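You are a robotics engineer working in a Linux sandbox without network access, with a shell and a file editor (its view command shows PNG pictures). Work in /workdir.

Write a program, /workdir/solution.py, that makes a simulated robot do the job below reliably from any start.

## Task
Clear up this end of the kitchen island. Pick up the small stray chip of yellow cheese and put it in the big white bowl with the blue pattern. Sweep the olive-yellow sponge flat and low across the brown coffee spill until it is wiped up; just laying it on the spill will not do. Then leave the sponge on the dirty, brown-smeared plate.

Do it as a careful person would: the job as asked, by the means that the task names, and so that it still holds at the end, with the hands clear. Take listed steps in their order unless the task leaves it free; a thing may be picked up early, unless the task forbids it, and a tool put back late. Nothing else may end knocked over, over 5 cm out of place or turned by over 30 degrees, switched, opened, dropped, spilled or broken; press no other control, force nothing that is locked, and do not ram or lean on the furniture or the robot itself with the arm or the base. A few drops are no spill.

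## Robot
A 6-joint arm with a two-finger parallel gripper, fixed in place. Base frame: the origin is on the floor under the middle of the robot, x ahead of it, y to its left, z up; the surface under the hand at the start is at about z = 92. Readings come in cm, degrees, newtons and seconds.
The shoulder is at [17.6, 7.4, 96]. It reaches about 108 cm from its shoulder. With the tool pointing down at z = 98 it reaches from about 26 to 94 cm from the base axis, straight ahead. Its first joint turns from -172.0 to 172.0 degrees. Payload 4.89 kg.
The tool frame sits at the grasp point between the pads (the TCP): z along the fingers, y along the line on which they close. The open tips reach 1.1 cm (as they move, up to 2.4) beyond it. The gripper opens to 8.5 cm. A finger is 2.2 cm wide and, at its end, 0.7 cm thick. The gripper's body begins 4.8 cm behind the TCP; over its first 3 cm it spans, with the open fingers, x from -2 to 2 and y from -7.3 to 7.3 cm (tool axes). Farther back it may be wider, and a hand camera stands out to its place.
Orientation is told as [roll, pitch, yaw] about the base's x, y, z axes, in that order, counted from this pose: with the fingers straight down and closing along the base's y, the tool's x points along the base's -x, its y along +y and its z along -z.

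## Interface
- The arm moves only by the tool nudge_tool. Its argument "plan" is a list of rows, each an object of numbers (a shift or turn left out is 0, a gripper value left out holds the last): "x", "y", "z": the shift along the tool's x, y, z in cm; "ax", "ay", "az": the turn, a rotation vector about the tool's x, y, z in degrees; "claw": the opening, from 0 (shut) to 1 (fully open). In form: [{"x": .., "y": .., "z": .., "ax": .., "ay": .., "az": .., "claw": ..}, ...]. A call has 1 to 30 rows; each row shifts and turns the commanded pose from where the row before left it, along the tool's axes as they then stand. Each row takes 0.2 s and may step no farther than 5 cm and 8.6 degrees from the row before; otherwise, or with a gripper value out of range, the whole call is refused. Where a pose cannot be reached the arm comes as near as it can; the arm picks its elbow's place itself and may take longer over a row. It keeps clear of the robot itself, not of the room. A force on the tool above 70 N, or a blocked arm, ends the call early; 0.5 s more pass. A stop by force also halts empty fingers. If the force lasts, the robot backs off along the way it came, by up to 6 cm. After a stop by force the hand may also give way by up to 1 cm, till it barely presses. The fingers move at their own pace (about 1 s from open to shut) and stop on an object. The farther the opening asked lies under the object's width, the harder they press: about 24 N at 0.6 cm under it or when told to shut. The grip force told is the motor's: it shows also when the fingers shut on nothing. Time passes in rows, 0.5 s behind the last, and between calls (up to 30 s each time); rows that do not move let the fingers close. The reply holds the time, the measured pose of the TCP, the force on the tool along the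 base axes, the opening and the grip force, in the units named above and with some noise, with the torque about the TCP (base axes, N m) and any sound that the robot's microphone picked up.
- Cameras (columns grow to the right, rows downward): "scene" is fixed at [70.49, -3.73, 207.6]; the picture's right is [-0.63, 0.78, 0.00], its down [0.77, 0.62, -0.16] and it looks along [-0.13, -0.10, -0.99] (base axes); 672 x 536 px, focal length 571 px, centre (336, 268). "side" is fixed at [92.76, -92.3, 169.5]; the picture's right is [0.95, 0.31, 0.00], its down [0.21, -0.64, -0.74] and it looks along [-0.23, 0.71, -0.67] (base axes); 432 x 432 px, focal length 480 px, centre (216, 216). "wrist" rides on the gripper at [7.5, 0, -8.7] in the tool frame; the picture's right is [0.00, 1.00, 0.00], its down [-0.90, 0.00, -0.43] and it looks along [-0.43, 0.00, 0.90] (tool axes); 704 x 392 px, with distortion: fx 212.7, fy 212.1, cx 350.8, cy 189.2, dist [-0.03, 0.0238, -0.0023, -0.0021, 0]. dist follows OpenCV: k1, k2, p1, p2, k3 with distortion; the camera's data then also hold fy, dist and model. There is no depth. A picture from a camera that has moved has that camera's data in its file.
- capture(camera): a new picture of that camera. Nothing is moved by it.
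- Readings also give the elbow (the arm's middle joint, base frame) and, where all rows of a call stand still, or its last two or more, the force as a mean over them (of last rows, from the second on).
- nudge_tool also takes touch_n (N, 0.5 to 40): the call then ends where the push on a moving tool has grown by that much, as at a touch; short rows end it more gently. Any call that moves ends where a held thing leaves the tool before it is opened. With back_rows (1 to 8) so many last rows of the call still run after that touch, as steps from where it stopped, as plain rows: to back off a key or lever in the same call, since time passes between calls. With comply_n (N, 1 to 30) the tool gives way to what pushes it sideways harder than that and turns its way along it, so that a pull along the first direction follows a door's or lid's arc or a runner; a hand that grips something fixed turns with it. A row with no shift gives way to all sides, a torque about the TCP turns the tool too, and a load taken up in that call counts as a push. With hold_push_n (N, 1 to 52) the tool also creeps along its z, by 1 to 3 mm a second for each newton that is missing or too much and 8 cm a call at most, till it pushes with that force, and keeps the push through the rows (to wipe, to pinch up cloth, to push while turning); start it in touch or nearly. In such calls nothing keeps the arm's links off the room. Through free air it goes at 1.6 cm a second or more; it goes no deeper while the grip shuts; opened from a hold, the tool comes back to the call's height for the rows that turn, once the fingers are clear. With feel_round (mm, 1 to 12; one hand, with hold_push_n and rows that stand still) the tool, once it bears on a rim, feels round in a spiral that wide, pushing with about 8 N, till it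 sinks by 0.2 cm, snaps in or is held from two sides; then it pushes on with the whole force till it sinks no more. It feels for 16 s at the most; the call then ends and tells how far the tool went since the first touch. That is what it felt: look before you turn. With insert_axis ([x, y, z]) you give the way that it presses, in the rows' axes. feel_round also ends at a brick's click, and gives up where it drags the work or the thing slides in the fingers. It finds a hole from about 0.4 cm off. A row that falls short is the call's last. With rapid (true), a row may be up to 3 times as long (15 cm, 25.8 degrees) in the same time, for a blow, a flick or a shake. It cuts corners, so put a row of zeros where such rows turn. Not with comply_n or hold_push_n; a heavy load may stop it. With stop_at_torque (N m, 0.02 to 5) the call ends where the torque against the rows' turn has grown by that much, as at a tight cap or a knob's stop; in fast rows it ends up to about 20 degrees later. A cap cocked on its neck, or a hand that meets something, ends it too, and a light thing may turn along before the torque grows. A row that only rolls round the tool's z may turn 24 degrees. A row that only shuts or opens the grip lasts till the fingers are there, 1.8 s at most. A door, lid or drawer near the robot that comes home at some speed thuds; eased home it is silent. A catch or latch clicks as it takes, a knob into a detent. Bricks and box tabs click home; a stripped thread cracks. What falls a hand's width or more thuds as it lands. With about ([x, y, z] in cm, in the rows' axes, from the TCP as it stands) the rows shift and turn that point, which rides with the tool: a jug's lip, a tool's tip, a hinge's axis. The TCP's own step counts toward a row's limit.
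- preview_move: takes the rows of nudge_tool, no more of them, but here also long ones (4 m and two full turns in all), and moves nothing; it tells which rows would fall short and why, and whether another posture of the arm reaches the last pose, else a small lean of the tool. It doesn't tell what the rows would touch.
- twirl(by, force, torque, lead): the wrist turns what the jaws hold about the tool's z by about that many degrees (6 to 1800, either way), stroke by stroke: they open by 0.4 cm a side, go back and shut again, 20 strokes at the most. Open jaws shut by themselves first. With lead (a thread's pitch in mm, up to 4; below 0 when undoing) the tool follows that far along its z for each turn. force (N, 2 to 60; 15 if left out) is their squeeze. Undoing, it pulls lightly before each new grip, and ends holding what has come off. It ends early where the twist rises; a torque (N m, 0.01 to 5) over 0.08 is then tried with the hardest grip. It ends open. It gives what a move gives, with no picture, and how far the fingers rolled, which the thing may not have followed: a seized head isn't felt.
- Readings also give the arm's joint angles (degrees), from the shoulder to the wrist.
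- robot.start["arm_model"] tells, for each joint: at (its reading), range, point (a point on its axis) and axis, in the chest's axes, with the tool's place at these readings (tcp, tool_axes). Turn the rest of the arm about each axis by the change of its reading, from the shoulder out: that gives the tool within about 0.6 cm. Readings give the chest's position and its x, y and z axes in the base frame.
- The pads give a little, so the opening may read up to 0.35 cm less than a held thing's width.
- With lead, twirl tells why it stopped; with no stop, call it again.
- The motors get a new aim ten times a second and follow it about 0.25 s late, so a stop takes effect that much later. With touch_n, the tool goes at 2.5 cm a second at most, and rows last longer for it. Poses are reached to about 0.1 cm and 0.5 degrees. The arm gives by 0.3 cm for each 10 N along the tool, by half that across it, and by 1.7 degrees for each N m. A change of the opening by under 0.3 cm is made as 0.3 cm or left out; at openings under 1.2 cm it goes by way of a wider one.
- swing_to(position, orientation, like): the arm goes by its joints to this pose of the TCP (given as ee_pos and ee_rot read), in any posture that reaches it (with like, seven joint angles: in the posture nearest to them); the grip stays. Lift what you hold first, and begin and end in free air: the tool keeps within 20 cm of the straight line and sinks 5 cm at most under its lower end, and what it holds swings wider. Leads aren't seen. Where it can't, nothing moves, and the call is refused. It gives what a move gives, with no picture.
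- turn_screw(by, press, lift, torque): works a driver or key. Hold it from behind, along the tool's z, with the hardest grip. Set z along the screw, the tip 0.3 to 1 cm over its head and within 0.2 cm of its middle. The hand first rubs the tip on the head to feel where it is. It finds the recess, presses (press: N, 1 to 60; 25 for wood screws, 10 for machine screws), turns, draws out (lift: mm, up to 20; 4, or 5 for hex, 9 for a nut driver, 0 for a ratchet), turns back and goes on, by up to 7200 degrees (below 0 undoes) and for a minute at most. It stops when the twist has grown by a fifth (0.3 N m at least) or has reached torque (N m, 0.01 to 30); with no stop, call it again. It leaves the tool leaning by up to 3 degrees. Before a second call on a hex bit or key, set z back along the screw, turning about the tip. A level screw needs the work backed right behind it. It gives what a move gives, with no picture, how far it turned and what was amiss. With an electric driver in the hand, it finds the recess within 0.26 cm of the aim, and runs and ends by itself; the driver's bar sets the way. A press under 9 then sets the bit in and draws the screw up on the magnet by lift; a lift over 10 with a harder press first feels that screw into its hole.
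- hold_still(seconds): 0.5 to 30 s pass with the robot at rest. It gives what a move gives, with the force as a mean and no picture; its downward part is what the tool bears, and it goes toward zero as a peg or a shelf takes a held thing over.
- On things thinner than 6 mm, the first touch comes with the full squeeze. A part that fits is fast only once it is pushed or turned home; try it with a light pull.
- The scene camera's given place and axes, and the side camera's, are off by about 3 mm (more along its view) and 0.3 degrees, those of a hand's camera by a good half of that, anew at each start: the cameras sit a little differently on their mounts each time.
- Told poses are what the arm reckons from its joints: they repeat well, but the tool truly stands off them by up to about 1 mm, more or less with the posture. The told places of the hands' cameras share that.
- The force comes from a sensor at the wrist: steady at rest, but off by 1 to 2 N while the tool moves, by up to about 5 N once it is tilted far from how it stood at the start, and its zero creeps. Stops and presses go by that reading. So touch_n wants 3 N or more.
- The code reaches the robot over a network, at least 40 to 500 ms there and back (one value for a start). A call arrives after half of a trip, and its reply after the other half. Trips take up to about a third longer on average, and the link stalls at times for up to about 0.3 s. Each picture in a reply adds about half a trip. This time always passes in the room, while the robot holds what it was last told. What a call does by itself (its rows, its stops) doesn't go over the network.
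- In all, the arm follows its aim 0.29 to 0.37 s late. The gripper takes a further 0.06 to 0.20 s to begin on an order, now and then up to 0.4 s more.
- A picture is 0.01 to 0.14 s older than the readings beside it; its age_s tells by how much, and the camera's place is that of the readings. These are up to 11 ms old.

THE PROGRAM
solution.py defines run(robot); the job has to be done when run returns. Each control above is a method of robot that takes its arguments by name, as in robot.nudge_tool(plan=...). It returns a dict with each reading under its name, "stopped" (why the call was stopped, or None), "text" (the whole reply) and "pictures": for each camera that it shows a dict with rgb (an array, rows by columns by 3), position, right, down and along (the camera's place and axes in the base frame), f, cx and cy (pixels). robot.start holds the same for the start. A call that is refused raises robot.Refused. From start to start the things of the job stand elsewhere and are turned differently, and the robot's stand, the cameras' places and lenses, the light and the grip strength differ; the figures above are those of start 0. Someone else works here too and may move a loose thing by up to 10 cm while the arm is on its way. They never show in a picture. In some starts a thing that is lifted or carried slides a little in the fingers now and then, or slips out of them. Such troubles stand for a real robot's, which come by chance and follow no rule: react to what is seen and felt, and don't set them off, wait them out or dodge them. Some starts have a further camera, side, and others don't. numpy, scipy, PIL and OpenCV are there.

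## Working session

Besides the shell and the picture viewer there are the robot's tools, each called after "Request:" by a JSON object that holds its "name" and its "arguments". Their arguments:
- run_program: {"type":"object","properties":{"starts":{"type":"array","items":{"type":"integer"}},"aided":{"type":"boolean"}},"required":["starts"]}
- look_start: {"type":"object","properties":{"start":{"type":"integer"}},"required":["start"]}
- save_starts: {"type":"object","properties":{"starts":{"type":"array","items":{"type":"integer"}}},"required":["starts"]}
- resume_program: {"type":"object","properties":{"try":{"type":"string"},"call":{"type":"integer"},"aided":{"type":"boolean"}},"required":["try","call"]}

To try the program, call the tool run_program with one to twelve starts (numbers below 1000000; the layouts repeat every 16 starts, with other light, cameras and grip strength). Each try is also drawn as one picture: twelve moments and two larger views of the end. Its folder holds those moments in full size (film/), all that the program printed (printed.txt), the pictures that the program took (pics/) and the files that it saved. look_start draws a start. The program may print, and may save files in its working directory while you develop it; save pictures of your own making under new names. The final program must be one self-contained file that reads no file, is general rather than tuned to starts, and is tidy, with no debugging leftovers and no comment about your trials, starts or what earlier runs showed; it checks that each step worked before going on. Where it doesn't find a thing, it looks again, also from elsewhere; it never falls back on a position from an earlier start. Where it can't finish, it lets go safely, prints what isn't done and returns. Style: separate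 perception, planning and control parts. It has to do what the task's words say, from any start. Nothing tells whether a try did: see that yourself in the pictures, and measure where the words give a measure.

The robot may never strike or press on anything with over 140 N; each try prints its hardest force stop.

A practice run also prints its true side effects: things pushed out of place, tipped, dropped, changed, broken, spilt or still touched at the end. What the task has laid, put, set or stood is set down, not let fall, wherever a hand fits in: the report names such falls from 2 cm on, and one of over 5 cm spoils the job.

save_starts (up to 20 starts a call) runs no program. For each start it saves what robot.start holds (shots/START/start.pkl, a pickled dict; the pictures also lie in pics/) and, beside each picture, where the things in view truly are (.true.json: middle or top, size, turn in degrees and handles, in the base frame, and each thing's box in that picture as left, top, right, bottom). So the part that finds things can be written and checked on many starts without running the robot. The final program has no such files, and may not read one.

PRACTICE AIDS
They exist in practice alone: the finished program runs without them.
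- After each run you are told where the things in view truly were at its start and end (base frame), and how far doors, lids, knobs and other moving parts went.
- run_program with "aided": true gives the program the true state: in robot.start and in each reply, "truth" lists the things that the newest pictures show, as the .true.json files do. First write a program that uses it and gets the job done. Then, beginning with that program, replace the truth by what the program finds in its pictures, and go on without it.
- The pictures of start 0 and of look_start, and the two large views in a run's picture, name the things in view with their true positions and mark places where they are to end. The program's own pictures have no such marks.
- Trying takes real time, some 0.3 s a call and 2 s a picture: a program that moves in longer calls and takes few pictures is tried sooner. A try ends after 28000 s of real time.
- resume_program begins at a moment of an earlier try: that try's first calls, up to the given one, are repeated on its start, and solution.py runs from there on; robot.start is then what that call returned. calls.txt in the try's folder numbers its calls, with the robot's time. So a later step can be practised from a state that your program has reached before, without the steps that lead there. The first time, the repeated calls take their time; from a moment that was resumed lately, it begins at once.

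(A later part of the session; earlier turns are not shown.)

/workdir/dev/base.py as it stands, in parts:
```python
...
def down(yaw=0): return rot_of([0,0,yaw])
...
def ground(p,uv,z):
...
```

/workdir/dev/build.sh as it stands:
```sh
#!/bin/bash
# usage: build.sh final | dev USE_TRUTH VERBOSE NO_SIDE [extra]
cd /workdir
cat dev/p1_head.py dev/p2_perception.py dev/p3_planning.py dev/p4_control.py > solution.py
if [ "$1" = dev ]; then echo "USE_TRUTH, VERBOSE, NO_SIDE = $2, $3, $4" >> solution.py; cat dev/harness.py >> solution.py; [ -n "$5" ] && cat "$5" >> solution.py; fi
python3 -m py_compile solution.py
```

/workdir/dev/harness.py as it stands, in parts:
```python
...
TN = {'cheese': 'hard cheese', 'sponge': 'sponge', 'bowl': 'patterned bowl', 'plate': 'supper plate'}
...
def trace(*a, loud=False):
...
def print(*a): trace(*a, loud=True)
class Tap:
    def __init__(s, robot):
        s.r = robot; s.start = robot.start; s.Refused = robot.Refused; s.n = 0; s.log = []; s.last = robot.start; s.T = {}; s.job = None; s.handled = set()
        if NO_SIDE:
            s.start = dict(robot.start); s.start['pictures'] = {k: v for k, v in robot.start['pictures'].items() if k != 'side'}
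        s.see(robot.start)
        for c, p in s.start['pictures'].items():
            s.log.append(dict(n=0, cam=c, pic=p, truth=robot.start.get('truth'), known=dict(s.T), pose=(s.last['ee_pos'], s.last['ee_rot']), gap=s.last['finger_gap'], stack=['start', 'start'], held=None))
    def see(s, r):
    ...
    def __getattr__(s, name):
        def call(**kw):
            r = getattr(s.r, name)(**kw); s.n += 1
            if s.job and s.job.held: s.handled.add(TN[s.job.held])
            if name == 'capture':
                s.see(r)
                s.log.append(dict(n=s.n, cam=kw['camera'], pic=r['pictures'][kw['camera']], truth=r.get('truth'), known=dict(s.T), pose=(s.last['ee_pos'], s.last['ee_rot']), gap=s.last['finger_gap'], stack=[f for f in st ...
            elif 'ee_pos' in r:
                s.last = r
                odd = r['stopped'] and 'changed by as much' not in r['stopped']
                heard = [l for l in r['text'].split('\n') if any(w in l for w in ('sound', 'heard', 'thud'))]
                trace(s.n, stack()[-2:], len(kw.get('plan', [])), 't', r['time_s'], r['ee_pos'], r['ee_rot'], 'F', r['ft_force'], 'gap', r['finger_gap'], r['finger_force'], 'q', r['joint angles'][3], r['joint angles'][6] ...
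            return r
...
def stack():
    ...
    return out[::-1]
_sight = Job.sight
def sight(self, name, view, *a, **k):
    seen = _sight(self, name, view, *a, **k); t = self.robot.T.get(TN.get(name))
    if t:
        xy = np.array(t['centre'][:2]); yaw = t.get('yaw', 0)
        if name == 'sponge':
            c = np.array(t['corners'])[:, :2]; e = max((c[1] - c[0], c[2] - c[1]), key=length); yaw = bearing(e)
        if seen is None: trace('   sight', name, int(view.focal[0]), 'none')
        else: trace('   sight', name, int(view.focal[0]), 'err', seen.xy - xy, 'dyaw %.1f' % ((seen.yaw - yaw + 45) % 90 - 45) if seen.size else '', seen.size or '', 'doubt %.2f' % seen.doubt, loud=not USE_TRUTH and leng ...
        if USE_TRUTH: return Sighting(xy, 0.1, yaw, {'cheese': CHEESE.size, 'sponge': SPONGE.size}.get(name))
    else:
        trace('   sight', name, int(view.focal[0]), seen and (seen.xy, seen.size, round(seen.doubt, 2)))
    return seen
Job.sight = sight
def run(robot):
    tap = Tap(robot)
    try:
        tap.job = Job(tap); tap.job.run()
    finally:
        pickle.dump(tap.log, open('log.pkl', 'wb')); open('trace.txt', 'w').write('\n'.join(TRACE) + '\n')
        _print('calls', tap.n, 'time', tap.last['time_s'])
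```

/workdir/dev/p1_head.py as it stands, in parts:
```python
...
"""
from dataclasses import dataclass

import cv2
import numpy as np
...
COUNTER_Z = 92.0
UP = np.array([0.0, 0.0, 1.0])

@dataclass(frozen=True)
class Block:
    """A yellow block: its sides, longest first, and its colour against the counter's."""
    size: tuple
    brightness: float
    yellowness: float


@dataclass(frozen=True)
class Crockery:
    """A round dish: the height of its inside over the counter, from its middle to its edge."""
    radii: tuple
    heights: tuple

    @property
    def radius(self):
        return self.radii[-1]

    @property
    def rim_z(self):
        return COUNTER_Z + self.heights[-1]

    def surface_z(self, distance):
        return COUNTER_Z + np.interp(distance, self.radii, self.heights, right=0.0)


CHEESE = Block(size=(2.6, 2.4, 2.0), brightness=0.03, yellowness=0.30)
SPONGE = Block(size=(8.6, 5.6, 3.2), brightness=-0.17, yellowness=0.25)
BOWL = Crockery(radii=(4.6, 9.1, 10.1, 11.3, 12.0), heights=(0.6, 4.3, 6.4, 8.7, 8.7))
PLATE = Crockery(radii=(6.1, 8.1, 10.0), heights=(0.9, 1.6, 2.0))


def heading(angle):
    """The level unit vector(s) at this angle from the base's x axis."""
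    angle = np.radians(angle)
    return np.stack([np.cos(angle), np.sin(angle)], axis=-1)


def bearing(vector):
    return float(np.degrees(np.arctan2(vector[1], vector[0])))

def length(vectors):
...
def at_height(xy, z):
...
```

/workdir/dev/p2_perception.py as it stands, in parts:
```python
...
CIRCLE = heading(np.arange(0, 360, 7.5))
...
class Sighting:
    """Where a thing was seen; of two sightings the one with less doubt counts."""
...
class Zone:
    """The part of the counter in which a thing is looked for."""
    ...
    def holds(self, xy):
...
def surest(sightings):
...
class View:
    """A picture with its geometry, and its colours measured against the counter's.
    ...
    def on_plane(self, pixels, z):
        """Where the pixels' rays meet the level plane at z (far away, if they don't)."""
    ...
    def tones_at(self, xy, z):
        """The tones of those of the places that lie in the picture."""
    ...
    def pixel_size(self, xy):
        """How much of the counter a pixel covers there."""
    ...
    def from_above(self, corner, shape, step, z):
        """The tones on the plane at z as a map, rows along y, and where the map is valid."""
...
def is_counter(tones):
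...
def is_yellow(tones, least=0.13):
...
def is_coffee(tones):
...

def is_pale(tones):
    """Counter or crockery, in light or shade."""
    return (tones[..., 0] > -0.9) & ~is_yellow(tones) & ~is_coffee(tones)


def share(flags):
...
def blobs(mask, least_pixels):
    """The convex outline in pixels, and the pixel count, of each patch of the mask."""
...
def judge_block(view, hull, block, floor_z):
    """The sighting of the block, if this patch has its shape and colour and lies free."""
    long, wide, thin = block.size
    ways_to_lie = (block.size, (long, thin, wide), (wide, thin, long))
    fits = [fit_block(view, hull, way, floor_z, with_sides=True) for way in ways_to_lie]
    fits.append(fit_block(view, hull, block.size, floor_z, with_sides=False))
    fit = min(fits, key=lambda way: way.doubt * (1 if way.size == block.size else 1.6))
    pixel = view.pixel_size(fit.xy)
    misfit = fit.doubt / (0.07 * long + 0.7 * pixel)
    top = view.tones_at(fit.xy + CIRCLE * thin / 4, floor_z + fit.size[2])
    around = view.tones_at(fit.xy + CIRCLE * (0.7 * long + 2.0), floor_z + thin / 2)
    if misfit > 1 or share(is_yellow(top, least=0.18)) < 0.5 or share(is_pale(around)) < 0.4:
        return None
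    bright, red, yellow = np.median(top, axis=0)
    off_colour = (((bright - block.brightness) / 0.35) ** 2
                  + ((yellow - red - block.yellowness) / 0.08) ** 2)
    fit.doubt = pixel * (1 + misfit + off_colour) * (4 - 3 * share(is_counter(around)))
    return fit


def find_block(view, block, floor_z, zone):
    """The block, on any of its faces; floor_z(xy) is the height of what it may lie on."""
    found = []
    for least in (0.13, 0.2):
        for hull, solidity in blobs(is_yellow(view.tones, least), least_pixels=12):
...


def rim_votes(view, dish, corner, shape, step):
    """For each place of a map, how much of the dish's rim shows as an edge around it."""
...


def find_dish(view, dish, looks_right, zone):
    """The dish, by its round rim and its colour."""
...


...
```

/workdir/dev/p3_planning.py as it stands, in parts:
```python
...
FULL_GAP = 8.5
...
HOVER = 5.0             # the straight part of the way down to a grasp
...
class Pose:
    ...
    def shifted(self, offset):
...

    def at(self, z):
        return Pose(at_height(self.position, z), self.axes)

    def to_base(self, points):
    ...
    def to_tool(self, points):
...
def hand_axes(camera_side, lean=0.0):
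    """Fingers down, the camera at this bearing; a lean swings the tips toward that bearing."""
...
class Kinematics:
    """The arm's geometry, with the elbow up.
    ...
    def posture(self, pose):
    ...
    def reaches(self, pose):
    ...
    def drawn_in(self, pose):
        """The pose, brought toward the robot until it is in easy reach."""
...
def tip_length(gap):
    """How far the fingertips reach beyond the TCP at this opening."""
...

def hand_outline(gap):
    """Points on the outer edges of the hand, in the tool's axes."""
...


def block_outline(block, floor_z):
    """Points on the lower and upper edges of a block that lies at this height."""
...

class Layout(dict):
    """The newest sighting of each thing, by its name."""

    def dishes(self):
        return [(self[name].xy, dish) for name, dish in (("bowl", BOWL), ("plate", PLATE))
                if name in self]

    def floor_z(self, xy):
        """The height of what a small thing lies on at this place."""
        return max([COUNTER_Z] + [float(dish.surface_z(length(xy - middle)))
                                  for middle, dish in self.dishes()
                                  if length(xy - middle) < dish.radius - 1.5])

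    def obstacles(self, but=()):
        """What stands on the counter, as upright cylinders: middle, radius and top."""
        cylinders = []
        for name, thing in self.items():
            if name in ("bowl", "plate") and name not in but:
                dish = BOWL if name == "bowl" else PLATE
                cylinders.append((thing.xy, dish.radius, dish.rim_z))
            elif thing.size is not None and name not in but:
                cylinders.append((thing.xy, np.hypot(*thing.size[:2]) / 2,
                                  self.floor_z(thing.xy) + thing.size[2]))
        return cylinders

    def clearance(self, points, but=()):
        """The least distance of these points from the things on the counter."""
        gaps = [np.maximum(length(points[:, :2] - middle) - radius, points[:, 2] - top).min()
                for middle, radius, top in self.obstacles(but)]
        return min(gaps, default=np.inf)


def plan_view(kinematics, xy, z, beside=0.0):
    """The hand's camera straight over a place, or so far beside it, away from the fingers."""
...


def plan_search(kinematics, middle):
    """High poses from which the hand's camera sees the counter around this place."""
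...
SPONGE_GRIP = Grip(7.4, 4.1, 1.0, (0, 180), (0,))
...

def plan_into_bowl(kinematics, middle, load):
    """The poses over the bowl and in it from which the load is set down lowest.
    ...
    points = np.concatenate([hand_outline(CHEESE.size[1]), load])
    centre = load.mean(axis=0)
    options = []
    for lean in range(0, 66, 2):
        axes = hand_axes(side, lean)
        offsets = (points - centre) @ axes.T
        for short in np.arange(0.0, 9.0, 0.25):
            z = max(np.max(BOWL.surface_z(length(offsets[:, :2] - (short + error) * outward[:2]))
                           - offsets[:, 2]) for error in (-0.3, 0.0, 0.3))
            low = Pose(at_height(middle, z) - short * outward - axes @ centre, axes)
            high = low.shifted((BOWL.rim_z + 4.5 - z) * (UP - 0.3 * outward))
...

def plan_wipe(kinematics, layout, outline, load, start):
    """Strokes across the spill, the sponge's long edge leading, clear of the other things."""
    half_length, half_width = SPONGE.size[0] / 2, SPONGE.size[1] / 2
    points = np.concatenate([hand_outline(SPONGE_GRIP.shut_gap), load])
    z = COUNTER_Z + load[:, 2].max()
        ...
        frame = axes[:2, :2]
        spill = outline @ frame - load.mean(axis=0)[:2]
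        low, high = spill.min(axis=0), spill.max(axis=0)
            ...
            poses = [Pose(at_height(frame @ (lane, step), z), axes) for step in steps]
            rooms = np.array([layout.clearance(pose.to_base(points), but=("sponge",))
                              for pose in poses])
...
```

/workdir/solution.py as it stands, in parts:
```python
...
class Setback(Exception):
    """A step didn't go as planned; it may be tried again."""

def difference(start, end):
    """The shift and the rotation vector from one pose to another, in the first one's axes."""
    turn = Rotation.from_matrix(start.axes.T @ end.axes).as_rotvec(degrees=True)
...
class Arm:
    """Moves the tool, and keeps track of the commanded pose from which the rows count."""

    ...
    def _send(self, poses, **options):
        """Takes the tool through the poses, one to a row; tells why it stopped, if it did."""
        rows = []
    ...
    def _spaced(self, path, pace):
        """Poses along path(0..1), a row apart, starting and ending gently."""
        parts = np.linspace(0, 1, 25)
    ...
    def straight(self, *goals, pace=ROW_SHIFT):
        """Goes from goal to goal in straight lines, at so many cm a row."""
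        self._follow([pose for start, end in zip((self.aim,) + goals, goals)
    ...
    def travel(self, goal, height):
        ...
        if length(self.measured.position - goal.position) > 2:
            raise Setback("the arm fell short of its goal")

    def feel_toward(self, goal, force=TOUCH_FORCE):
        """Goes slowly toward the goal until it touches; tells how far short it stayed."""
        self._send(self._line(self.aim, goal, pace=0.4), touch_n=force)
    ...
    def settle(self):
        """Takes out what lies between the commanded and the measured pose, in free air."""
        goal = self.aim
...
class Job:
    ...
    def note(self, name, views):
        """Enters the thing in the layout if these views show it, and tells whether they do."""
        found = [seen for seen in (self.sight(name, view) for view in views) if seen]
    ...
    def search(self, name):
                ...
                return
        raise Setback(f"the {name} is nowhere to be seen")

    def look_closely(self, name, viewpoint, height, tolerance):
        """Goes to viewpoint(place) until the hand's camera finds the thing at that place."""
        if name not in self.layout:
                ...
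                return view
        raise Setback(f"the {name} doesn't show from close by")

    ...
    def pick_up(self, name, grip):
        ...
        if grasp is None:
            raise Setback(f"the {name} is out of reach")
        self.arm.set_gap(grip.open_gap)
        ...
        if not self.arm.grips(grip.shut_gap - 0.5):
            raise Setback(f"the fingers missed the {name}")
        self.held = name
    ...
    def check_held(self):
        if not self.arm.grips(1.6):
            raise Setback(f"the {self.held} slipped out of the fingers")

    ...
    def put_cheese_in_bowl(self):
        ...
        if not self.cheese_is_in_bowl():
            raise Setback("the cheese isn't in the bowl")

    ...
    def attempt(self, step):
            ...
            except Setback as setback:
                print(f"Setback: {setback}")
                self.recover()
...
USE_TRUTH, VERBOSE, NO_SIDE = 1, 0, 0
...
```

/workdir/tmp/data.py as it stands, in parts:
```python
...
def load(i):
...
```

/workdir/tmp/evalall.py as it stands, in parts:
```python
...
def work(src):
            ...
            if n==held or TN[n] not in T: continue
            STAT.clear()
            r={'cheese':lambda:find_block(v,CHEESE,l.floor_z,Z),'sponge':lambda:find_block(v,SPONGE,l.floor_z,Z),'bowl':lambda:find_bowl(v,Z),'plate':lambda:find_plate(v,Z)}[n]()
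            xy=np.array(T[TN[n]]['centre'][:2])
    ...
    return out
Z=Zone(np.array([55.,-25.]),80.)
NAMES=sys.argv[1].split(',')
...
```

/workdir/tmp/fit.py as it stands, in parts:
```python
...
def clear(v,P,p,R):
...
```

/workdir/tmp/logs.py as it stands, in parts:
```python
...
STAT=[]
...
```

```bash
cd /workdir && cp -r dev dev_old1 && python3 - <<'E'
s=open('dev/p1_head.py').read()
s=s.replace('''        return COUNTER_Z + np.interp(distance, self.radii, self.heights, right=0.0)
''','''        """The height of the inside at this distance from the middle; beyond it, the rim's."""
        return COUNTER_Z + np.interp(distance, self.radii, self.heights)
''')
s=s.replace('''PLATE = Crockery(radii=(6.1, 8.1, 10.0), heights=(0.9, 1.6, 2.0))
''','''PLATE = Crockery(radii=(6.1, 8.1, 10.0), heights=(0.9, 1.6, 2.0))
DISHES = {"bowl": BOWL, "plate": PLATE}
BLOCKS = {"sponge": SPONGE, "cheese": CHEESE}
''')
s=s.replace("from dataclasses import dataclass\n","from dataclasses import dataclass\nfrom itertools import product\n")
open('dev/p1_head.py','w').write(s)

s=open('dev/p2_perception.py').read()
old=s[s.index("def find_block"):s.index("def rim_votes")]
new='''def find_block(view, zone, block, floor_z):
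    """The block, on any of its faces; floor_z(xy) is the height of what it may lie on.

    Where a yellowish reflection runs into it, the stricter of two masks parts them.
    """
    found = []
    for least, caution in ((0.13, 1.0), (0.2, 1.5)):
        for hull, solidity in blobs(is_yellow(view.tones, least), least_pixels=12):
            rough = view.on_plane(hull.mean(axis=0), COUNTER_Z + block.size[2])
            if solidity > 0.7 and zone.holds(rough):
                seen = judge_block(view, hull, block, floor_z(rough))
                found.append(seen and replace(seen, doubt=seen.doubt * caution))
    return surest(found)


'''
s=s.replace(old,new)
s=s.replace('''    fit.doubt = pixel * (1 + misfit + off_colour) * (4 - 3 * share(is_counter(around)))
    return fit
''','''    clutter = 1 - share(is_counter(around))
    return replace(fit, doubt=pixel * (1 + misfit + off_colour) * (1 + 3 * clutter))
''')
old=s[s.index("def find_dish"):]
new='''def find_dish(view, zone, dish, looks_right):
    """The dish, by its round rim and its colour; the wider the zone, the more rim must show."""
    step = 0.25
    span = zone.radius + dish.radius + 1
    corner, shape = zone.middle - span, (int(2 * span / step),) * 2
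    votes = rim_votes(view, dish, corner, shape, step)
    untried, found = votes.copy(), []
    for _ in range(5):
        _, score, _, peak = cv2.minMaxLoc(untried)
        cv2.circle(untried, peak, int(4 / step), 0.0, -1)
        xy = corner + step * np.array(peak)
        if not zone.holds(xy):
            continue
        columns, rows = np.round(peak + CIRCLE * 1.5 / step).astype(int).T
        evidence = score * (score - votes[rows, columns].mean())
        inside = np.concatenate([xy + CIRCLE * dish.radius * part for part in (0.3, 0.6, 0.85)])
        tones = view.tones_at(inside, dish.rim_z)
        lit = tones[tones[:, 0] > -0.9]
        if (evidence > np.interp(zone.radius, (15, 80), (0.06, 0.19))
                and len(lit) > 0.3 * len(inside) and looks_right(lit)):
            found.append(Sighting(xy, view.pixel_size(xy) * (0.4 / evidence) ** 1.5))
    return surest(found)


def find_bowl(view, zone):
    return find_dish(view, zone, BOWL, lambda tones: share(tones[:, 1] < 0.12) > 0.7)


def find_plate(view, zone):
    def smeared(tones):
        return share((tones[:, 1] > 0.06) & is_pale(tones)) > 0.1

    return find_dish(view, zone, PLATE, smeared)


def find_spill(view, zone):
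    """The brown puddle that lies on the bare counter."""
    mask = cv2.morphologyEx(is_coffee(view.tones).astype(np.uint8), cv2.MORPH_CLOSE,
                            np.ones((3, 3), np.uint8))
    found = []
    for hull, solidity in blobs(mask, least_pixels=40):
        outline = view.on_plane(hull, COUNTER_Z).astype(np.float32)
        middle, radius = cv2.minEnclosingCircle(outline)
        xy = np.array(middle)
        compact = solidity > 0.5 and cv2.contourArea(outline) > 1.2 * radius ** 2
        if not (zone.holds(xy) and compact and 2.5 < radius < 9):
            continue
        border = xy + CIRCLE * (((outline - xy) @ CIRCLE.T).max(axis=0)[:, None] + 1.5)
        bare = np.count_nonzero(is_counter(view.tones_at(border, COUNTER_Z))) / len(border)
        if bare > 0.6:
            found.append(Sighting(xy, view.pixel_size(xy) * (10 - 9 * bare), outline=outline))
    return surest(found)


def find_stains(view, spill, dishes):
    """The spots in and around the spill that are still brown, and how much of it is in sight."""
    step = 0.2
    half = int((length(spill.outline - spill.xy).max() + 2) / step)
    steps = np.arange(-half, half + 1) * step
    offsets = np.stack(np.meshgrid(steps, steps), axis=-1)
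    beyond = (offsets @ CIRCLE.T - ((spill.outline - spill.xy) @ CIRCLE.T).max(axis=0)).max(axis=2)
    spots = spill.xy + offsets
    tones, valid = view.from_above(spots[0, 0], beyond.shape, step, COUNTER_Z)
    for middle, dish in dishes:
        valid &= length(spots - middle) > dish.radius + 1.5
    brown = valid & is_brownish(tones) & (beyond < 2)
    brown = cv2.morphologyEx(brown.astype(np.uint8), cv2.MORPH_OPEN, np.ones((2, 2), np.uint8)) > 0
    in_sight = share((brown | valid & is_pale(tones))[beyond < 0])
    return spots[brown], in_sight


def most_trusted(sightings):
    """The best of the sightings that most agree with each other."""
    def backing(seen):
        return sum(1 / other.doubt for other in sightings if length(other.xy - seen.xy) < 3)

    return max(sightings, key=lambda seen: backing(seen) + 1 / seen.doubt)


'''
s=s.replace(old,new)
s=s.replace('''def is_pale(tones):''','''def is_brownish(tones):
    """Coffee, even as a thin film."""
    bright, red, yellow = np.moveaxis(tones, -1, 0)
    return (red > 0.15) & (yellow > 0.2) & (bright < -0.15)


def is_pale(tones):''')
s=s.replace("@dataclass\nclass Sighting","@dataclass(frozen=True)\nclass Sighting")
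open('dev/p2_perception.py','w').write(s)
s=open('dev/p1_head.py').read()
s=s.replace("from dataclasses import dataclass\n","from dataclasses import dataclass, replace\n")
open('dev/p1_head.py','w').write(s)

s=open('dev/p3_planning.py').read()
old=s[s.index("class Layout"):s.index("def plan_view")]
new='''class Layout(dict):
    """The newest sighting of each thing, by its name."""

    def dishes(self):
        return [(self[name].xy, dish) for name, dish in DISHES.items() if name in self]

    def floor_z(self, xy):
        """The height of what a block lies on at this place."""
        return max([COUNTER_Z] + [float(dish.surface_z(length(xy - middle)))
                                  for middle, dish in self.dishes()
                                  if length(xy - middle) < dish.radius - 1.5])

    def lies_within(self, name, dish_name, radius):
        return (name in self and dish_name in self
                and length(self[name].xy - self[dish_name].xy) < radius)

    def clearance(self, points, but):
        """The least distance of these points from the things on the counter, but for one."""
        gaps = []
        for middle, dish in self.dishes():
            distance = length(points[:, :2] - middle)
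            gaps.append(np.maximum(distance - dish.radius, points[:, 2] - dish.surface_z(distance)))
        for name in BLOCKS.keys() & self.keys() - {but}:
            block = self[name]
            sides = np.abs((points[:, :2] - block.xy) @ heading([block.yaw, block.yaw + 90]).T)
            gaps.append(np.maximum((sides - np.divide(block.size[:2], 2)).max(axis=1),
                                   points[:, 2] - self.floor_z(block.xy) - block.size[2]))
        return min((gap.min() for gap in gaps), default=np.inf)


'''
s=s.replace(old,new)
old=s[s.index("@dataclass\nclass Grip"):s.index("def plan_into_bowl")]
new='''@dataclass(frozen=True)
class Grip:
    """The ways in which a block may be taken, the best of each kind first."""
    shut_gap: float
    open_gaps: tuple
    tip_heights: tuple  # over what the block lies on
    turns: tuple        # of the camera's side from the block's long side
    leans: tuple


GRIPS = {
    "cheese": Grip(1.2, (5.2, 4.0), (0.35, 0.8), (0, 90, 180, 270),
                   (0, 10, -10, 20, -20, 30, -30, 40, 50)),
    "sponge": Grip(4.1, (7.4, 6.6), (1.0, 1.5, 2.0), (0, 180), (0,)),
}


def plan_grasp(kinematics, layout, name, blocked):
    """The pose and opening that take a block clear of other things, unlike the blocked poses."""
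    block, grip = layout[name], GRIPS[name]
    floor_z = layout.floor_z(block.xy)
    middle = at_height(block.xy, floor_z + block.size[2] / 2)
    options = []
    for gap, height, turn, lean in product(grip.open_gaps, grip.tip_heights, grip.turns,
                                           grip.leans):
        axes = hand_axes(block.yaw + turn, lean)
        tip_z = floor_z + height + 1.1 * abs(axes[2, 0])
        depth = tip_length(grip.shut_gap) - (middle[2] - tip_z) / -axes[2, 2]
        pose = Pose(middle - depth * axes[:, 2], axes)
        if kinematics.reaches(pose) and kinematics.reaches(pose.backed(HOVER)):
            room = layout.clearance(pose.to_base(hand_outline(gap)), but=name)
            repeats = sum(np.allclose(axes, other.axes, atol=0.1)
                          and length(pose.position - other.position) < 0.4 for other in blocked)
            cost = (abs(lean) / 60 + 1.2 * (height - grip.tip_heights[0]) + repeats
                    + 0.3 * (grip.open_gaps[0] - gap) + abs(kinematics.posture(pose)[5] - 90) / 1e3)
            options.append((cost - min(room, 1.5) - 3 * min(room, 0.4), pose, gap))
    return min(options, key=lambda option: option[0], default=(None, None, None))[1:]


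def plan_topple(kinematics, layout):
    """A push along the top of a sponge that stands on edge, to lay it flat on free ground."""
    sponge = layout["sponge"]
    z = layout.floor_z(sponge.xy) + sponge.size[2] - 1.2 + tip_length(0)
    options = []
    for turn, flip in product((90, 270), (0, 180)):
        way, axes = heading(sponge.yaw + turn), hand_axes(sponge.yaw + turn + flip)
        start, end = (Pose(at_height(sponge.xy + way * along, z), axes) for along in (-4.5, 2.5))
        if kinematics.reaches(start) and kinematics.reaches(end):
            landing = at_height([sponge.xy + way * (sponge.size[2] + 2)], COUNTER_Z)
            options.append((layout.clearance(landing, but="sponge"), start, end))
    return max(options, key=lambda option: option[0], default=(None, None, None))[1:]


'''
s=s.replace(old,new)
s=s.replace('''    def at(self, z):''','''    def backed(self, distance):
        return self.shifted(-distance * self.axes[:, 2])

    def at(self, z):''')
s=s.replace("hand_outline(SPONGE_GRIP.shut_gap)",'hand_outline(GRIPS["sponge"].shut_gap)').replace('but=("sponge",))','but="sponge")')
s=s.replace("def plan_wipe(kinematics, layout, outline, load, start):","def plan_wipe(kinematics, layout, stains, load, start):").replace("spill = outline @ frame","spill = stains @ frame").replace("Strokes across the spill,","Strokes across the stains,")
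s=s.replace('''        offsets = (points - centre) @ axes.T
        for short in np.arange(0.0, 9.0, 0.25):
            z = max(np.max(BOWL.surface_z(length(offsets[:, :2] - (short + error) * outward[:2]))
                           - offsets[:, 2]) for error in (-0.3, 0.0, 0.3))
''','''        offsets = (points - centre) @ axes.T
        for short in np.arange(0.0, 9.0, 0.25):
            z = max(resting_z(offsets - (short + error) * outward) for error in (-0.3, 0.0, 0.3))
''')
s=s.replace('''    centre = load.mean(axis=0)
    options = []
    for lean in range(0, 66, 2):''','''    centre = load.mean(axis=0)

    def resting_z(offsets):
        distance = length(offsets[:, :2])
        return np.max((BOWL.surface_z(distance) - offsets[:, 2])[distance < BOWL.radius])

    options = []
    for lean in range(0, 66, 2):''')
s=s.replace("def hand_outline(gap):","@lru_cache\ndef hand_outline(gap):")
open('dev/p3_planning.py','w').write(s.rstrip('\n')+'\n\n\n')
s=open('dev/p1_head.py').read()
s=s.replace("from itertools","from functools import lru_cache\nfrom itertools")
open('dev/p1_head.py','w').write(s)
E
cat > dev/p4_control.py <<'E'
# ------------------------------------------------------------------------------------------
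# Control
# ------------------------------------------------------------------------------------------

ROW_SHIFT, ROW_TURN, ROWS_PER_CALL = 4.4, 7.8, 30
TOUCH_FORCE = 3.0
WIPE_FORCE = (2.0, 12.0)    # the least and the most with which the sponge is pressed down
LOOK_Z = COUNTER_Z + 15     # the fingers and their load pass over the bowl
TRAVEL_Z = COUNTER_Z + 21   # the fingers pass over mugs
STRAY_RADIUS = 14.0         # how far from its last place a thing is looked for first
ATTEMPTS = 6


class Setback(Exception):
    """A step didn't go as planned; it may be tried again."""


def difference(start, end):
    """The shift and the rotation vector from one pose to another, in the first one's axes."""
    turn = Rotation.from_matrix(start.axes.T @ end.axes).as_rotvec(degrees=True)
    return start.to_tool(end.position), turn


def spaced(path, pace):
    """Poses along path(0..1), a row apart, starting and ending gently."""
    parts = np.linspace(0, 1, 25)
    samples = [path(part) for part in parts]
    moves = [difference(a, b) for a, b in zip(samples, samples[1:])]
    rows = np.cumsum([0] + [max(length(shift) / pace, length(turn) / ROW_TURN, 1e-6)
                            for shift, turn in moves])
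    count = int(np.ceil(rows[-1])) + 2
    steps = np.minimum(np.minimum(np.arange(count), np.arange(count)[::-1]) + 1, 3)
    return [path(part)
            for part in np.interp(np.cumsum(steps) / steps.sum() * rows[-1], rows, parts)]


def line(start, end, pace):
    shift, turn = difference(start, end)
    return spaced(lambda part: Pose(
        start.to_base(shift * part),
        start.axes @ Rotation.from_rotvec(turn * part, degrees=True).as_matrix()), pace)


class Arm:
    """Moves the tool, and keeps track of the commanded pose from which the rows count."""

    def __init__(self, robot):
        self.robot = robot
        self.kinematics = Kinematics(robot.start)
        self.reading = robot.start
        self.aim = self.measured
        self.way_out = None     # where the last move began, if it was a feeling one

    @property
    def measured(self):
        turn = Rotation.from_euler("xyz", self.reading["ee_rot"], degrees=True).as_matrix()
        return Pose(np.array(self.reading["ee_pos"], float), turn @ hand_axes(180))

    def _send(self, poses, **options):
        """Takes the tool through the poses, one to a row; tells why it stopped, if it did."""
        self.way_out = self.aim if options else None
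        stopped = None
        while poses and not stopped:
            batch, poses = poses[:ROWS_PER_CALL], poses[ROWS_PER_CALL:]
            rows = [dict(zip(("x", "y", "z", "ax", "ay", "az"),
                             np.concatenate(difference(start, end)).tolist()))
                    for start, end in zip([self.aim] + batch, batch)]
            self.reading = self.robot.nudge_tool(plan=rows, **options)
            self.aim, stopped = batch[-1], self.reading["stopped"]
        shift, turn = difference(self.aim, self.measured)
        if length(turn) > 1.2:
            self.aim = Pose(self.aim.position, self.measured.axes)
        if stopped or length(shift) > 0.6:
            self.aim = Pose(self.measured.position, self.aim.axes)
        return stopped

    def _follow(self, poses, **options):
        stopped = self._send(poses, **options)
        if stopped:
            raise Setback(stopped)

    def _arc(self, start, end, pace):
        first, last = self.kinematics.posture(start), self.kinematics.posture(end)
        return spaced(lambda part: self.kinematics.pose(first + (last - first) * part), pace)

    def straight(self, *goals, pace=ROW_SHIFT):
        """Goes from goal to goal in straight lines, at so many cm a row."""
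        self._follow([pose for start, end in zip((self.aim,) + goals, goals)
                      for pose in line(start, end, pace)])

    def travel(self, goal, height=LOOK_Z):
        """Goes up to this height, across and down; among the things it stops at a touch."""
        stations = [self.aim] + [self.kinematics.drawn_in(pose.at(height))
                                 for pose in (self.aim, goal) if pose.position[2] < height - 1]
        among_things = goal.position[2] < LOOK_Z - 2
        if not among_things:
            stations.append(goal)
        self._follow([pose for start, end in zip(stations, stations[1:])
                      for pose in self._arc(start, end, ROW_SHIFT)])
        if among_things:
            self._follow(self._arc(self.aim, goal, pace=0.5), touch_n=TOUCH_FORCE + 1)
        if length(self.measured.position - goal.position) > 2:
            raise Setback("the arm fell short of its goal")

    def rise(self, height=LOOK_Z):
        """Leaves by the way it felt its way in, and goes up."""
        if self.way_out:
            self.straight(self.way_out, pace=2.0)
        if self.aim.position[2] < height - 1:
            self._follow(self._arc(self.aim, self.kinematics.drawn_in(self.aim.at(height)), 3.0))

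    def feel_toward(self, goal, force=TOUCH_FORCE):
        """Goes slowly toward the goal until it touches; tells how far short it stayed."""
        self._send(line(self.aim, goal, pace=0.4), touch_n=force)
        return length(self.measured.position - goal.position)

    def rest(self):
        """Stands still for a moment; tells the upward force on the tool."""
        self.reading = self.robot.hold_still(seconds=0.5)
        return self.reading["ft_force"][2]

    def settle(self):
        """Takes out what lies between the commanded and the measured pose, in free air."""
        goal = self.aim
        self.rest()
        shift, turn = difference(goal, self.measured)
        if length(shift) > 0.15 or length(turn) > 0.7:
            self.aim = self.measured
            self.straight(goal)

    @property
    def gap(self):
        return self.reading["finger_gap"]

    def set_gap(self, gap):
        self.reading = self.robot.nudge_tool(plan=[{"claw": min(gap / FULL_GAP, 1.0)}])

    def grips(self):
        return self.gap > 1.5 and self.reading["finger_force"] > 1.5


class Scout:
    """Takes the pictures, and keeps the layout up to date."""

    def __init__(self, robot, arm):
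        self.robot, self.arm = robot, arm
        self.layout = Layout()
        views = {camera: View(picture) for camera, picture in robot.start["pictures"].items()}
        self.fixed_cameras = [camera for camera in views if camera != "wrist"]
        self.counter = Zone(views["scene"].on_plane(views["scene"].centre, COUNTER_Z), 80.0)
        for name in (*DISHES, *BLOCKS, "spill"):
            self.note(name, views.values())

    def view(self, camera="wrist"):
        return View(self.robot.capture(camera=camera)["pictures"][camera])

    def fixed_views(self):
        return [self.view(camera) for camera in self.fixed_cameras]

    def sight(self, name, view):
        """The thing in this view: near its last place, or anywhere if it has none."""
        zone = Zone(self.layout[name].xy, STRAY_RADIUS) if name in self.layout else self.counter
        if name in BLOCKS:
            return find_block(view, zone, BLOCKS[name], self.layout.floor_z)
        return {"bowl": find_bowl, "plate": find_plate, "spill": find_spill}[name](view, zone)

    def note(self, name, views):
        """Enters the thing in the layout if these views show it, and tells whether they do."""
        found = [seen for seen in (self.sight(name, view) for view in views) if seen]
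        if found:
            self.layout[name] = most_trusted(found)
        return bool(found)

    def note_others(self, view, but=None):
        """Brings the loose things up to date, from this view and the fixed cameras."""
        views = [view] + self.fixed_views()
        for name in (*DISHES, *BLOCKS):
            if name != but and name in self.layout:
                self.note(name, views)

    def search(self, name):
        """Looks for a thing with all cameras: near its last place, anywhere, from elsewhere."""
        views = [self.view()] + self.fixed_views()
        if self.note(name, views):
            return
        if self.layout.pop(name, None) and self.note(name, views):
            return
        for pose in plan_search(self.arm.kinematics, self.counter.middle):
            self.arm.travel(pose, TRAVEL_Z)
            if self.note(name, [self.view()] + self.fixed_views()):
                return
        raise Setback(f"the {name} is nowhere to be seen")

    def place_of(self, name):
        if name not in self.layout:
            self.search(name)
        return self.layout[name].xy

    def look_closely(self, name, viewpoint, height=LOOK_Z):
        """Goes to viewpoint(place) until the hand's camera finds the thing at that place."""
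        for _ in range(4):
            expected = self.place_of(name)
            self.arm.travel(viewpoint(expected), height)
            view = self.view()
            if not self.note(name, [view]):
                self.search(name)
            elif length(self.layout[name].xy - expected) < 3:
                return view
        self.layout.pop(name)
        raise Setback(f"the {name} doesn't show from close by")

    def look_down_on(self, name):
        """Measures a block from above, with the empty hand, and the things around it."""
        far = length(self.place_of(name) - self.arm.aim.position[:2]) > 25
        view = self.look_closely(name, lambda xy: plan_view(self.arm.kinematics, xy, LOOK_Z),
                                 TRAVEL_Z if far else LOOK_Z)
        self.note_others(view, but=name)
        self.note(name, [view])

    def check_unmoved(self, name, tolerance):
        seen = self.sight(name, self.view())
        if seen is None or length(seen.xy - self.layout[name].xy) > tolerance:
            raise Setback(f"the {name} no longer shows where it was")


class Job:
    """The steps of the job; each one looks before it acts, and checks what it did."""

    def __init__(self, robot):
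        self.setbacks = (Setback, robot.Refused)
        self.arm = Arm(robot)
        self.scout = Scout(robot, self.arm)
        self.kinematics, self.layout = self.arm.kinematics, self.scout.layout
        self.held = None        # the name of the block in the hand
        self.load = None        # its outline in the tool's axes
        self.taken_at = None    # the pose in which it was grasped
        self.blocked = []       # grasps on the way to which the hand met something
        self.swept = self.wiped = False

    # Handling

    def pick_up(self, name):
        """Takes a block that has just been looked down on."""
        block = self.layout[name]
        grasp, gap = plan_grasp(self.kinematics, self.layout, name, self.blocked)
        if grasp is None:
            raise Setback(f"the {name} is out of reach")
        self.blocked.append(grasp)
        self.arm.set_gap(gap)
        self.arm.travel(grasp.backed(HOVER))
        self.arm.settle()
        self.scout.check_unmoved(name, tolerance=0.8)
        if self.arm.feel_toward(grasp) > 0.5:
            raise Setback(f"the fingers met something on their way to the {name}")
        self.scout.check_unmoved(name, tolerance=1.2)
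        self.arm.set_gap(GRIPS[name].shut_gap)
        if not self.arm.grips():
            self.arm.set_gap(gap)
            raise Setback(f"the fingers missed the {name}")
        self.blocked.pop()
        self.held, self.taken_at = name, grasp
        self.load = grasp.to_tool(block_outline(block, self.layout.floor_z(block.xy)))
        del self.layout[name]
        self.arm.rise()
        self.check_held()

    def check_held(self):
        if not self.arm.grips():
            raise Setback(f"the {self.held} slipped out of the fingers")

    def release(self):
        """Opens the fingers just clear of the load, which is then expected under them."""
        block, grip = BLOCKS[self.held], GRIPS[self.held]
        xy = self.arm.aim.to_base(self.load.mean(axis=0))[:2]
        self.layout[self.held] = Sighting(xy, np.inf, bearing(self.arm.aim.axes[:, 0]), block.size)
        self.held = None
        self.arm.set_gap(max(self.arm.gap + 1.0, grip.open_gaps[-1] - 0.6, block.size[1] + 1.6)
                         if block is SPONGE else self.arm.gap + 1.0)

    def set_down(self, pose, leeway):
        """Lowers the load to the pose until it rests, lets go of it and withdraws."""
        self.check_held()
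        short = self.arm.feel_toward(pose.shifted(-0.4 * UP))
        self.arm.rest()
        self.check_held()
        if short > leeway + 0.4:
            raise Setback(f"the hand met something before the {self.held} was down")
        self.release()
        self.arm.rise()

    def put_back(self):
        """Sets down what the hand still holds, where it took it from."""
        if self.held:
            self.arm.travel(self.taken_at.backed(HOVER))
            self.set_down(self.taken_at, leeway=HOVER)

    def get_clear(self):
        """Brings the hand into free air, and takes note if it has lost its load."""
        self.arm.rest()
        if self.held and not self.arm.grips():
            self.release()
        self.arm.rise()

    def take_sponge(self):
        """Has the sponge in the hand afterwards, its broad face down."""
        if self.held == "sponge":
            return
        self.put_back()
        self.scout.look_down_on("sponge")
        if self.layout["sponge"].size != SPONGE.size:
            start, end = plan_topple(self.kinematics, self.layout)
            if start is None:
                raise Setback("the sponge stands on edge, out of reach")
            self.arm.set_gap(0.0)
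            self.arm.travel(start)
            self.arm.feel_toward(end, force=TOUCH_FORCE + 2)
            self.arm.rise()
            self.arm.set_gap(FULL_GAP)
            self.scout.look_down_on("sponge")
        self.pick_up("sponge")

    # The cheese

    def cheese_is_in_bowl(self):
        return self.layout.lies_within("cheese", "bowl", BOWL.radius - 3)

    def way_into_bowl(self, middle):
        high, low = plan_into_bowl(self.kinematics, middle, self.load)
        if high is None:
            raise Setback("the bowl is out of reach")
        return high, low

    def put_cheese_in_bowl(self):
        if self.held != "cheese":
            self.put_back()
            self.scout.place_of("bowl")
            self.scout.look_down_on("cheese")
            if self.cheese_is_in_bowl():
                return
            self.pick_up("cheese")
        self.scout.look_closely("bowl", lambda xy: self.way_into_bowl(xy)[0])
        high, low = self.way_into_bowl(self.layout["bowl"].xy)
        self.arm.straight(high)
        self.arm.settle()
        self.set_down(low, leeway=1.4)
        self.arm.set_gap(FULL_GAP)
        self.scout.note("bowl", [self.scout.view()])
        self.scout.search("cheese")
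        if not self.cheese_is_in_bowl():
            raise Setback("the cheese isn't in the bowl")

    # The spill

    def look_for_stains(self):
        """What is left of the spill, seen past the sponge in the hand."""
        spill_xy = self.scout.place_of("spill")
        for z, beside in ((LOOK_Z + 3, 2.0), (LOOK_Z + 9, 3.0)):
            self.arm.travel(plan_view(self.kinematics, spill_xy, z, beside))
            self.check_held()
            view = self.scout.view()
            self.scout.note_others(view)
            stains, in_sight = find_stains(view, self.layout["spill"], self.layout.dishes())
            if len(stains) or in_sight > 0.9:
                return stains
        raise Setback("the place of the spill is hidden")

    def press_sponge_down(self, pose):
        """Sets the sponge on the counter with a light push; tells the tool's height there."""
        self.arm.travel(pose.shifted(2.0 * UP))
        self.arm.settle()
        weightless = self.arm.rest()
        for depth in (0.0, 0.25, 0.5):
            self.arm.feel_toward(pose.shifted(-depth * UP), force=WIPE_FORCE[1])
            push = self.arm.rest() - weightless
            self.check_held()
            if push > WIPE_FORCE[0]:
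                break
        else:
            raise Setback("the sponge doesn't come to lie on the counter")
        if self.arm.aim.position[2] > pose.position[2] + 1.2:
            raise Setback("the sponge met something over the counter")
        return self.arm.aim.position[2]

    def wipe_spill(self):
        self.scout.place_of("spill")
        self.take_sponge()
        stains = self.look_for_stains()
        if not len(stains) and not self.swept:
            del self.layout["spill"]
            raise Setback("the spill isn't where it seemed to be")
        if len(stains):
            strokes = plan_wipe(self.kinematics, self.layout, stains, self.load, self.arm.aim)
            if not strokes:
                raise Setback("there is no room to wipe")
            z = self.press_sponge_down(strokes[0][0])
            self.swept = True
            there_and_back = [pose.at(z) for start, end in strokes for pose in (start, end, start)]
            self.arm.straight(*there_and_back * 2, pace=1.5)
            if len(self.look_for_stains()):
                raise Setback("some of the spill is left")
        self.wiped = True

    # The sponge

    def sponge_is_on_plate(self):
        return self.layout.lies_within("sponge", "plate", PLATE.radius - 6)

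    def leave_sponge_on_plate(self):
        self.take_sponge()
        self.scout.look_closely("plate", lambda xy: plan_view(self.kinematics, xy, LOOK_Z + 1, -1))
        axes = self.arm.aim.axes
        z = PLATE.surface_z(0) + self.load[:, 2].max()
        low = Pose(at_height(self.layout["plate"].xy - (axes @ self.load.mean(axis=0))[:2], z), axes)
        self.arm.travel(low.shifted(3.0 * UP))
        self.scout.check_unmoved("plate", tolerance=2.0)
        self.set_down(low, leeway=2.0)
        self.scout.look_down_on("sponge")
        if not self.sponge_is_on_plate():
            raise Setback("the sponge isn't on the plate")

    # The whole

    def attempt(self, step):
        for _ in range(ATTEMPTS):
            try:
                self.get_clear()
                step()
                return
            except self.setbacks as setback:
                print(f"Setback: {setback}")

    def stand_back(self):
        """Empties the hand, lifts it away and takes a last look at everything."""
        self.put_back()
        self.arm.rise(TRAVEL_Z + 5)
        self.scout.note_others(self.scout.view())

    def run(self):
        steps = (
            (self.put_cheese_in_bowl, self.cheese_is_in_bowl, "the cheese isn't in the bowl"),
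            (self.wipe_spill, lambda: self.wiped, "the spill isn't wiped up"),
            (self.leave_sponge_on_plate, self.sponge_is_on_plate, "the sponge isn't on the plate"),
        )
        for _ in range(2):
            for step, is_done, _ in steps:
                if not is_done():
                    self.attempt(step)
            self.attempt(self.stand_back)
            undone = [lack for _, is_done, lack in steps if not is_done()]
            if not undone:
                print("Done: cheese in the bowl, spill wiped up, sponge on the plate.")
                return
        print(f"Not done: {'; '.join(undone)}.")


def run(robot):
    Job(robot).run()
E
python3 - <<'E'
s=open('/workdir/dev/p4_control.py').read()
old=s[s.index("        block, grip = BLOCKS[self.held], GRIPS[self.held]"):s.index("    def set_down")]
new='''        size = BLOCKS[self.held].size
        xy = self.arm.aim.to_base(self.load.mean(axis=0))[:2]
        self.layout[self.held] = Sighting(xy, np.inf, bearing(self.arm.aim.axes[:, 0]), size)
        self.held = None
        self.arm.set_gap(max(self.arm.gap + 1.0, 1.3 * size[1]))

'''
s=s.replace(old,new)
open('/workdir/dev/p4_control.py','w').write(s)
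s=open('/workdir/dev/harness.py').read()
s=s.replace("_sight = Job.sight","_sight = Scout.sight").replace("Job.sight = sight","Scout.sight = sight")
s=s.replace("loud=not USE_TRUTH and length(seen.xy - xy) > 2)","loud=not USE_TRUTH and length(seen.xy - xy) > 3)")
s=s.replace("        tap.job = Job(tap); tap.job.run()","        tap.job = Job(tap); tap.job.run()")
s+='''
_stains = find_stains
def find_stains(*a):
    r = _stains(*a); trace('   stains', len(r[0]) * 0.04, 'in sight', r[1]); return r
'''
open('/workdir/dev/harness.py','w').write(s)
s=open('/workdir/tmp/evalall.py').read()
s=s.replace("find_block(v,CHEESE,l.floor_z,Z)","find_block(v,Z,CHEESE,l.floor_z)").replace("find_block(v,SPONGE,l.floor_z,Z)","find_block(v,Z,SPONGE,l.floor_z)")
s=s.replace("            STAT.clear()\n","            STAT.clear(); Z=WIDE if st in('start','') else Zone(np.array(T[TN[n]]['centre'][:2])+[3,4],14.)\n").replace("Z=Zone(np.array([55.,-25.]),80.)","WIDE=Zone(np.array([55.,-25.]),80.)")
open('/workdir/tmp/evalall.py','w').write(s)
E
dev/build.sh dev 0 0 0; python3 tmp/evalall.py cheese,sponge,bowl,plate | cut -c1-200
```

```text
bowl scene  None n 12 inview 12 good 12 bad 0 [0.26 0.79] []
bowl scene search/all_views sponge n 2 inview 2 good 2 bad 0 [0.3  0.35] []
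bowl scene search/all_views None n 16 inview 16 good 16 bad 0 [0.35 1.68] []
bowl scene start None n 60 inview 60 good 60 bad 0 [0.41 1.12] []
bowl side  None n 12 inview 12 good 12 bad 0 [0.41 0.85] []
bowl side search/all_views sponge n 2 inview 2 good 2 bad 0 [0.56 0.56] []
bowl side search/all_views None n 16 inview 16 good 16 bad 0 [0.46 1.03] []
bowl side start None n 60 inview 60 good 60 bad 0 [0.38 1.1 ] []
bowl wrist  None n 12 inview 11 good 1 bad 0 [0.16 0.16] []
bowl wrist look_down_on/look_closely None n 52 inview 22 good 2 bad 0 [0.4  0.56] []
bowl wrist put_cheese_in_bowl/look_closely cheese n 16 inview 16 good 16 bad 0 [0.25 0.5 ] []
bowl wrist search/all_views None n 16 inview 16 good 16 bad 0 [0.25 0.5 ] []
bowl wrist start None n 60 inview 56 good 4 bad 0 [0.55 0.81] []
cheese scene  None n 12 inview 12 good 12 bad 0 [0.46 0.94] []
cheese scene search/all_views sponge n 2 inview 2 good 2 bad 0 [0.23 0.25] []
cheese scene search/all_views None n 16 inview 16 good 12 bad 0 [0.47 1.  ] []
cheese scene start None n 60 inview 60 good 60 bad 0 [0.46 1.37] []
cheese side  None n 12 inview 12 good 12 bad 0 [0.69 1.21] []
cheese side search/all_views sponge n 2 inview 2 good 2 bad 0 [0.39 0.41] []
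cheese side search/all_views None n 16 inview 16 good 15 bad 0 [0.39 1.1 ] []
cheese side start None n 60 inview 60 good 60 bad 0 [0.44 1.21] []
cheese wrist  None n 12 inview 10 good 9 bad 1 [0.26 0.84] [('009_start26:0:wrist', np.float64(2.5))]
cheese wrist look_down_on/look_closely None n 52 inview 40 good 19 bad 0 [0.19 0.32] []
cheese wrist pick_up/check_unmoved None n 66 inview 39 good 33 bad 0 [0.17 0.43] []
cheese wrist search/all_views None n 16 inview 16 good 16 bad 0 [0.16 0.37] []
cheese wrist start None n 60 inview 54 good 49 bad 1 [0.33 1.88] [('s26:0:wrist', np.float64(2.5))]
cheese wrist wipe_spill sponge n 32 inview 2 good 1 bad 0 [0.82 0.82] []
cheese wrist wipe_spill/look_closely sponge n 18 inview 2 good 1 bad 0 [0.91 0.91] []
plate scene  None n 12 inview 12 good 12 bad 0 [0.48 0.94] []
plate scene search/all_views sponge n 2 inview 2 good 2 bad 0 [0.25 0.25] []
plate scene search/all_views None n 16 inview 16 good 16 bad 0 [0.6  1.35] []
plate scene start None n 60 inview 60 good 60 bad 0 [0.52 1.43] []
plate side  None n 12 inview 12 good 12 bad 0 [0.32 0.78] []
plate side search/all_views sponge n 2 inview 2 good 2 bad 0 [0.25 0.25] []
plate side search/all_views None n 16 inview 16 good 14 bad 0 [0.35 0.71] []
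plate side start None n 60 inview 60 good 60 bad 0 [0.4 1.1] []
plate wrist  None n 12 inview 12 good 11 bad 0 [0.22 0.72] []
plate wrist leave_sponge_on_plate sponge n 16 inview 16 good 16 bad 0 [0.25 0.35] []
plate wrist leave_sponge_on_plate/look_closely sponge n 16 inview 16 good 16 bad 0 [0.25 0.35] []
plate wrist look_down_on/look_closely None n 52 inview 19 good 18 bad 0 [0.25 0.56] []
plate wrist pick_up/check_unmoved None n 66 inview 5 good 3 bad 0 [0.25 0.5 ] []
plate wrist start None n 60 inview 60 good 49 bad 0 [0.34 0.72] []
sponge scene  None n 12 inview 12 good 12 bad 0 [0.48 0.97] []
sponge scene search/all_views None n 16 inview 16 good 15 bad 0 [0.38 0.92] []
sponge scene start None n 60 inview 60 good 60 bad 0 [0.55 1.22] []
sponge side  None n 12 inview 12 good 12 bad 0 [0.56 1.88] []
sponge side search/all_views None n 16 inview 16 good 13 bad 1 [0.34 1.09] [('009_start21:23:side', np.float64(2.7))]
sponge side start None n 60 inview 60 good 60 bad 0 [0.4  1.88] []
sponge wrist  None n 12 inview 12 good 8 bad 0 [0.75 1.48] []
sponge wrist look_down_on/look_closely None n 52 inview 32 good 32 bad 0 [0.19 0.37] []
sponge wrist pick_up/check_unmoved None n 66 inview 32 good 32 bad 0 [0.26 0.59] []
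sponge wrist start None n 60 inview 60 good 39 bad 4 [0.77 1.96] [('s2:0:wrist', np.float64(2.6)), ('s32:0:wrist', np.float64(2.9)), ('s50:0:wrist', np.float64(2.8))]
```

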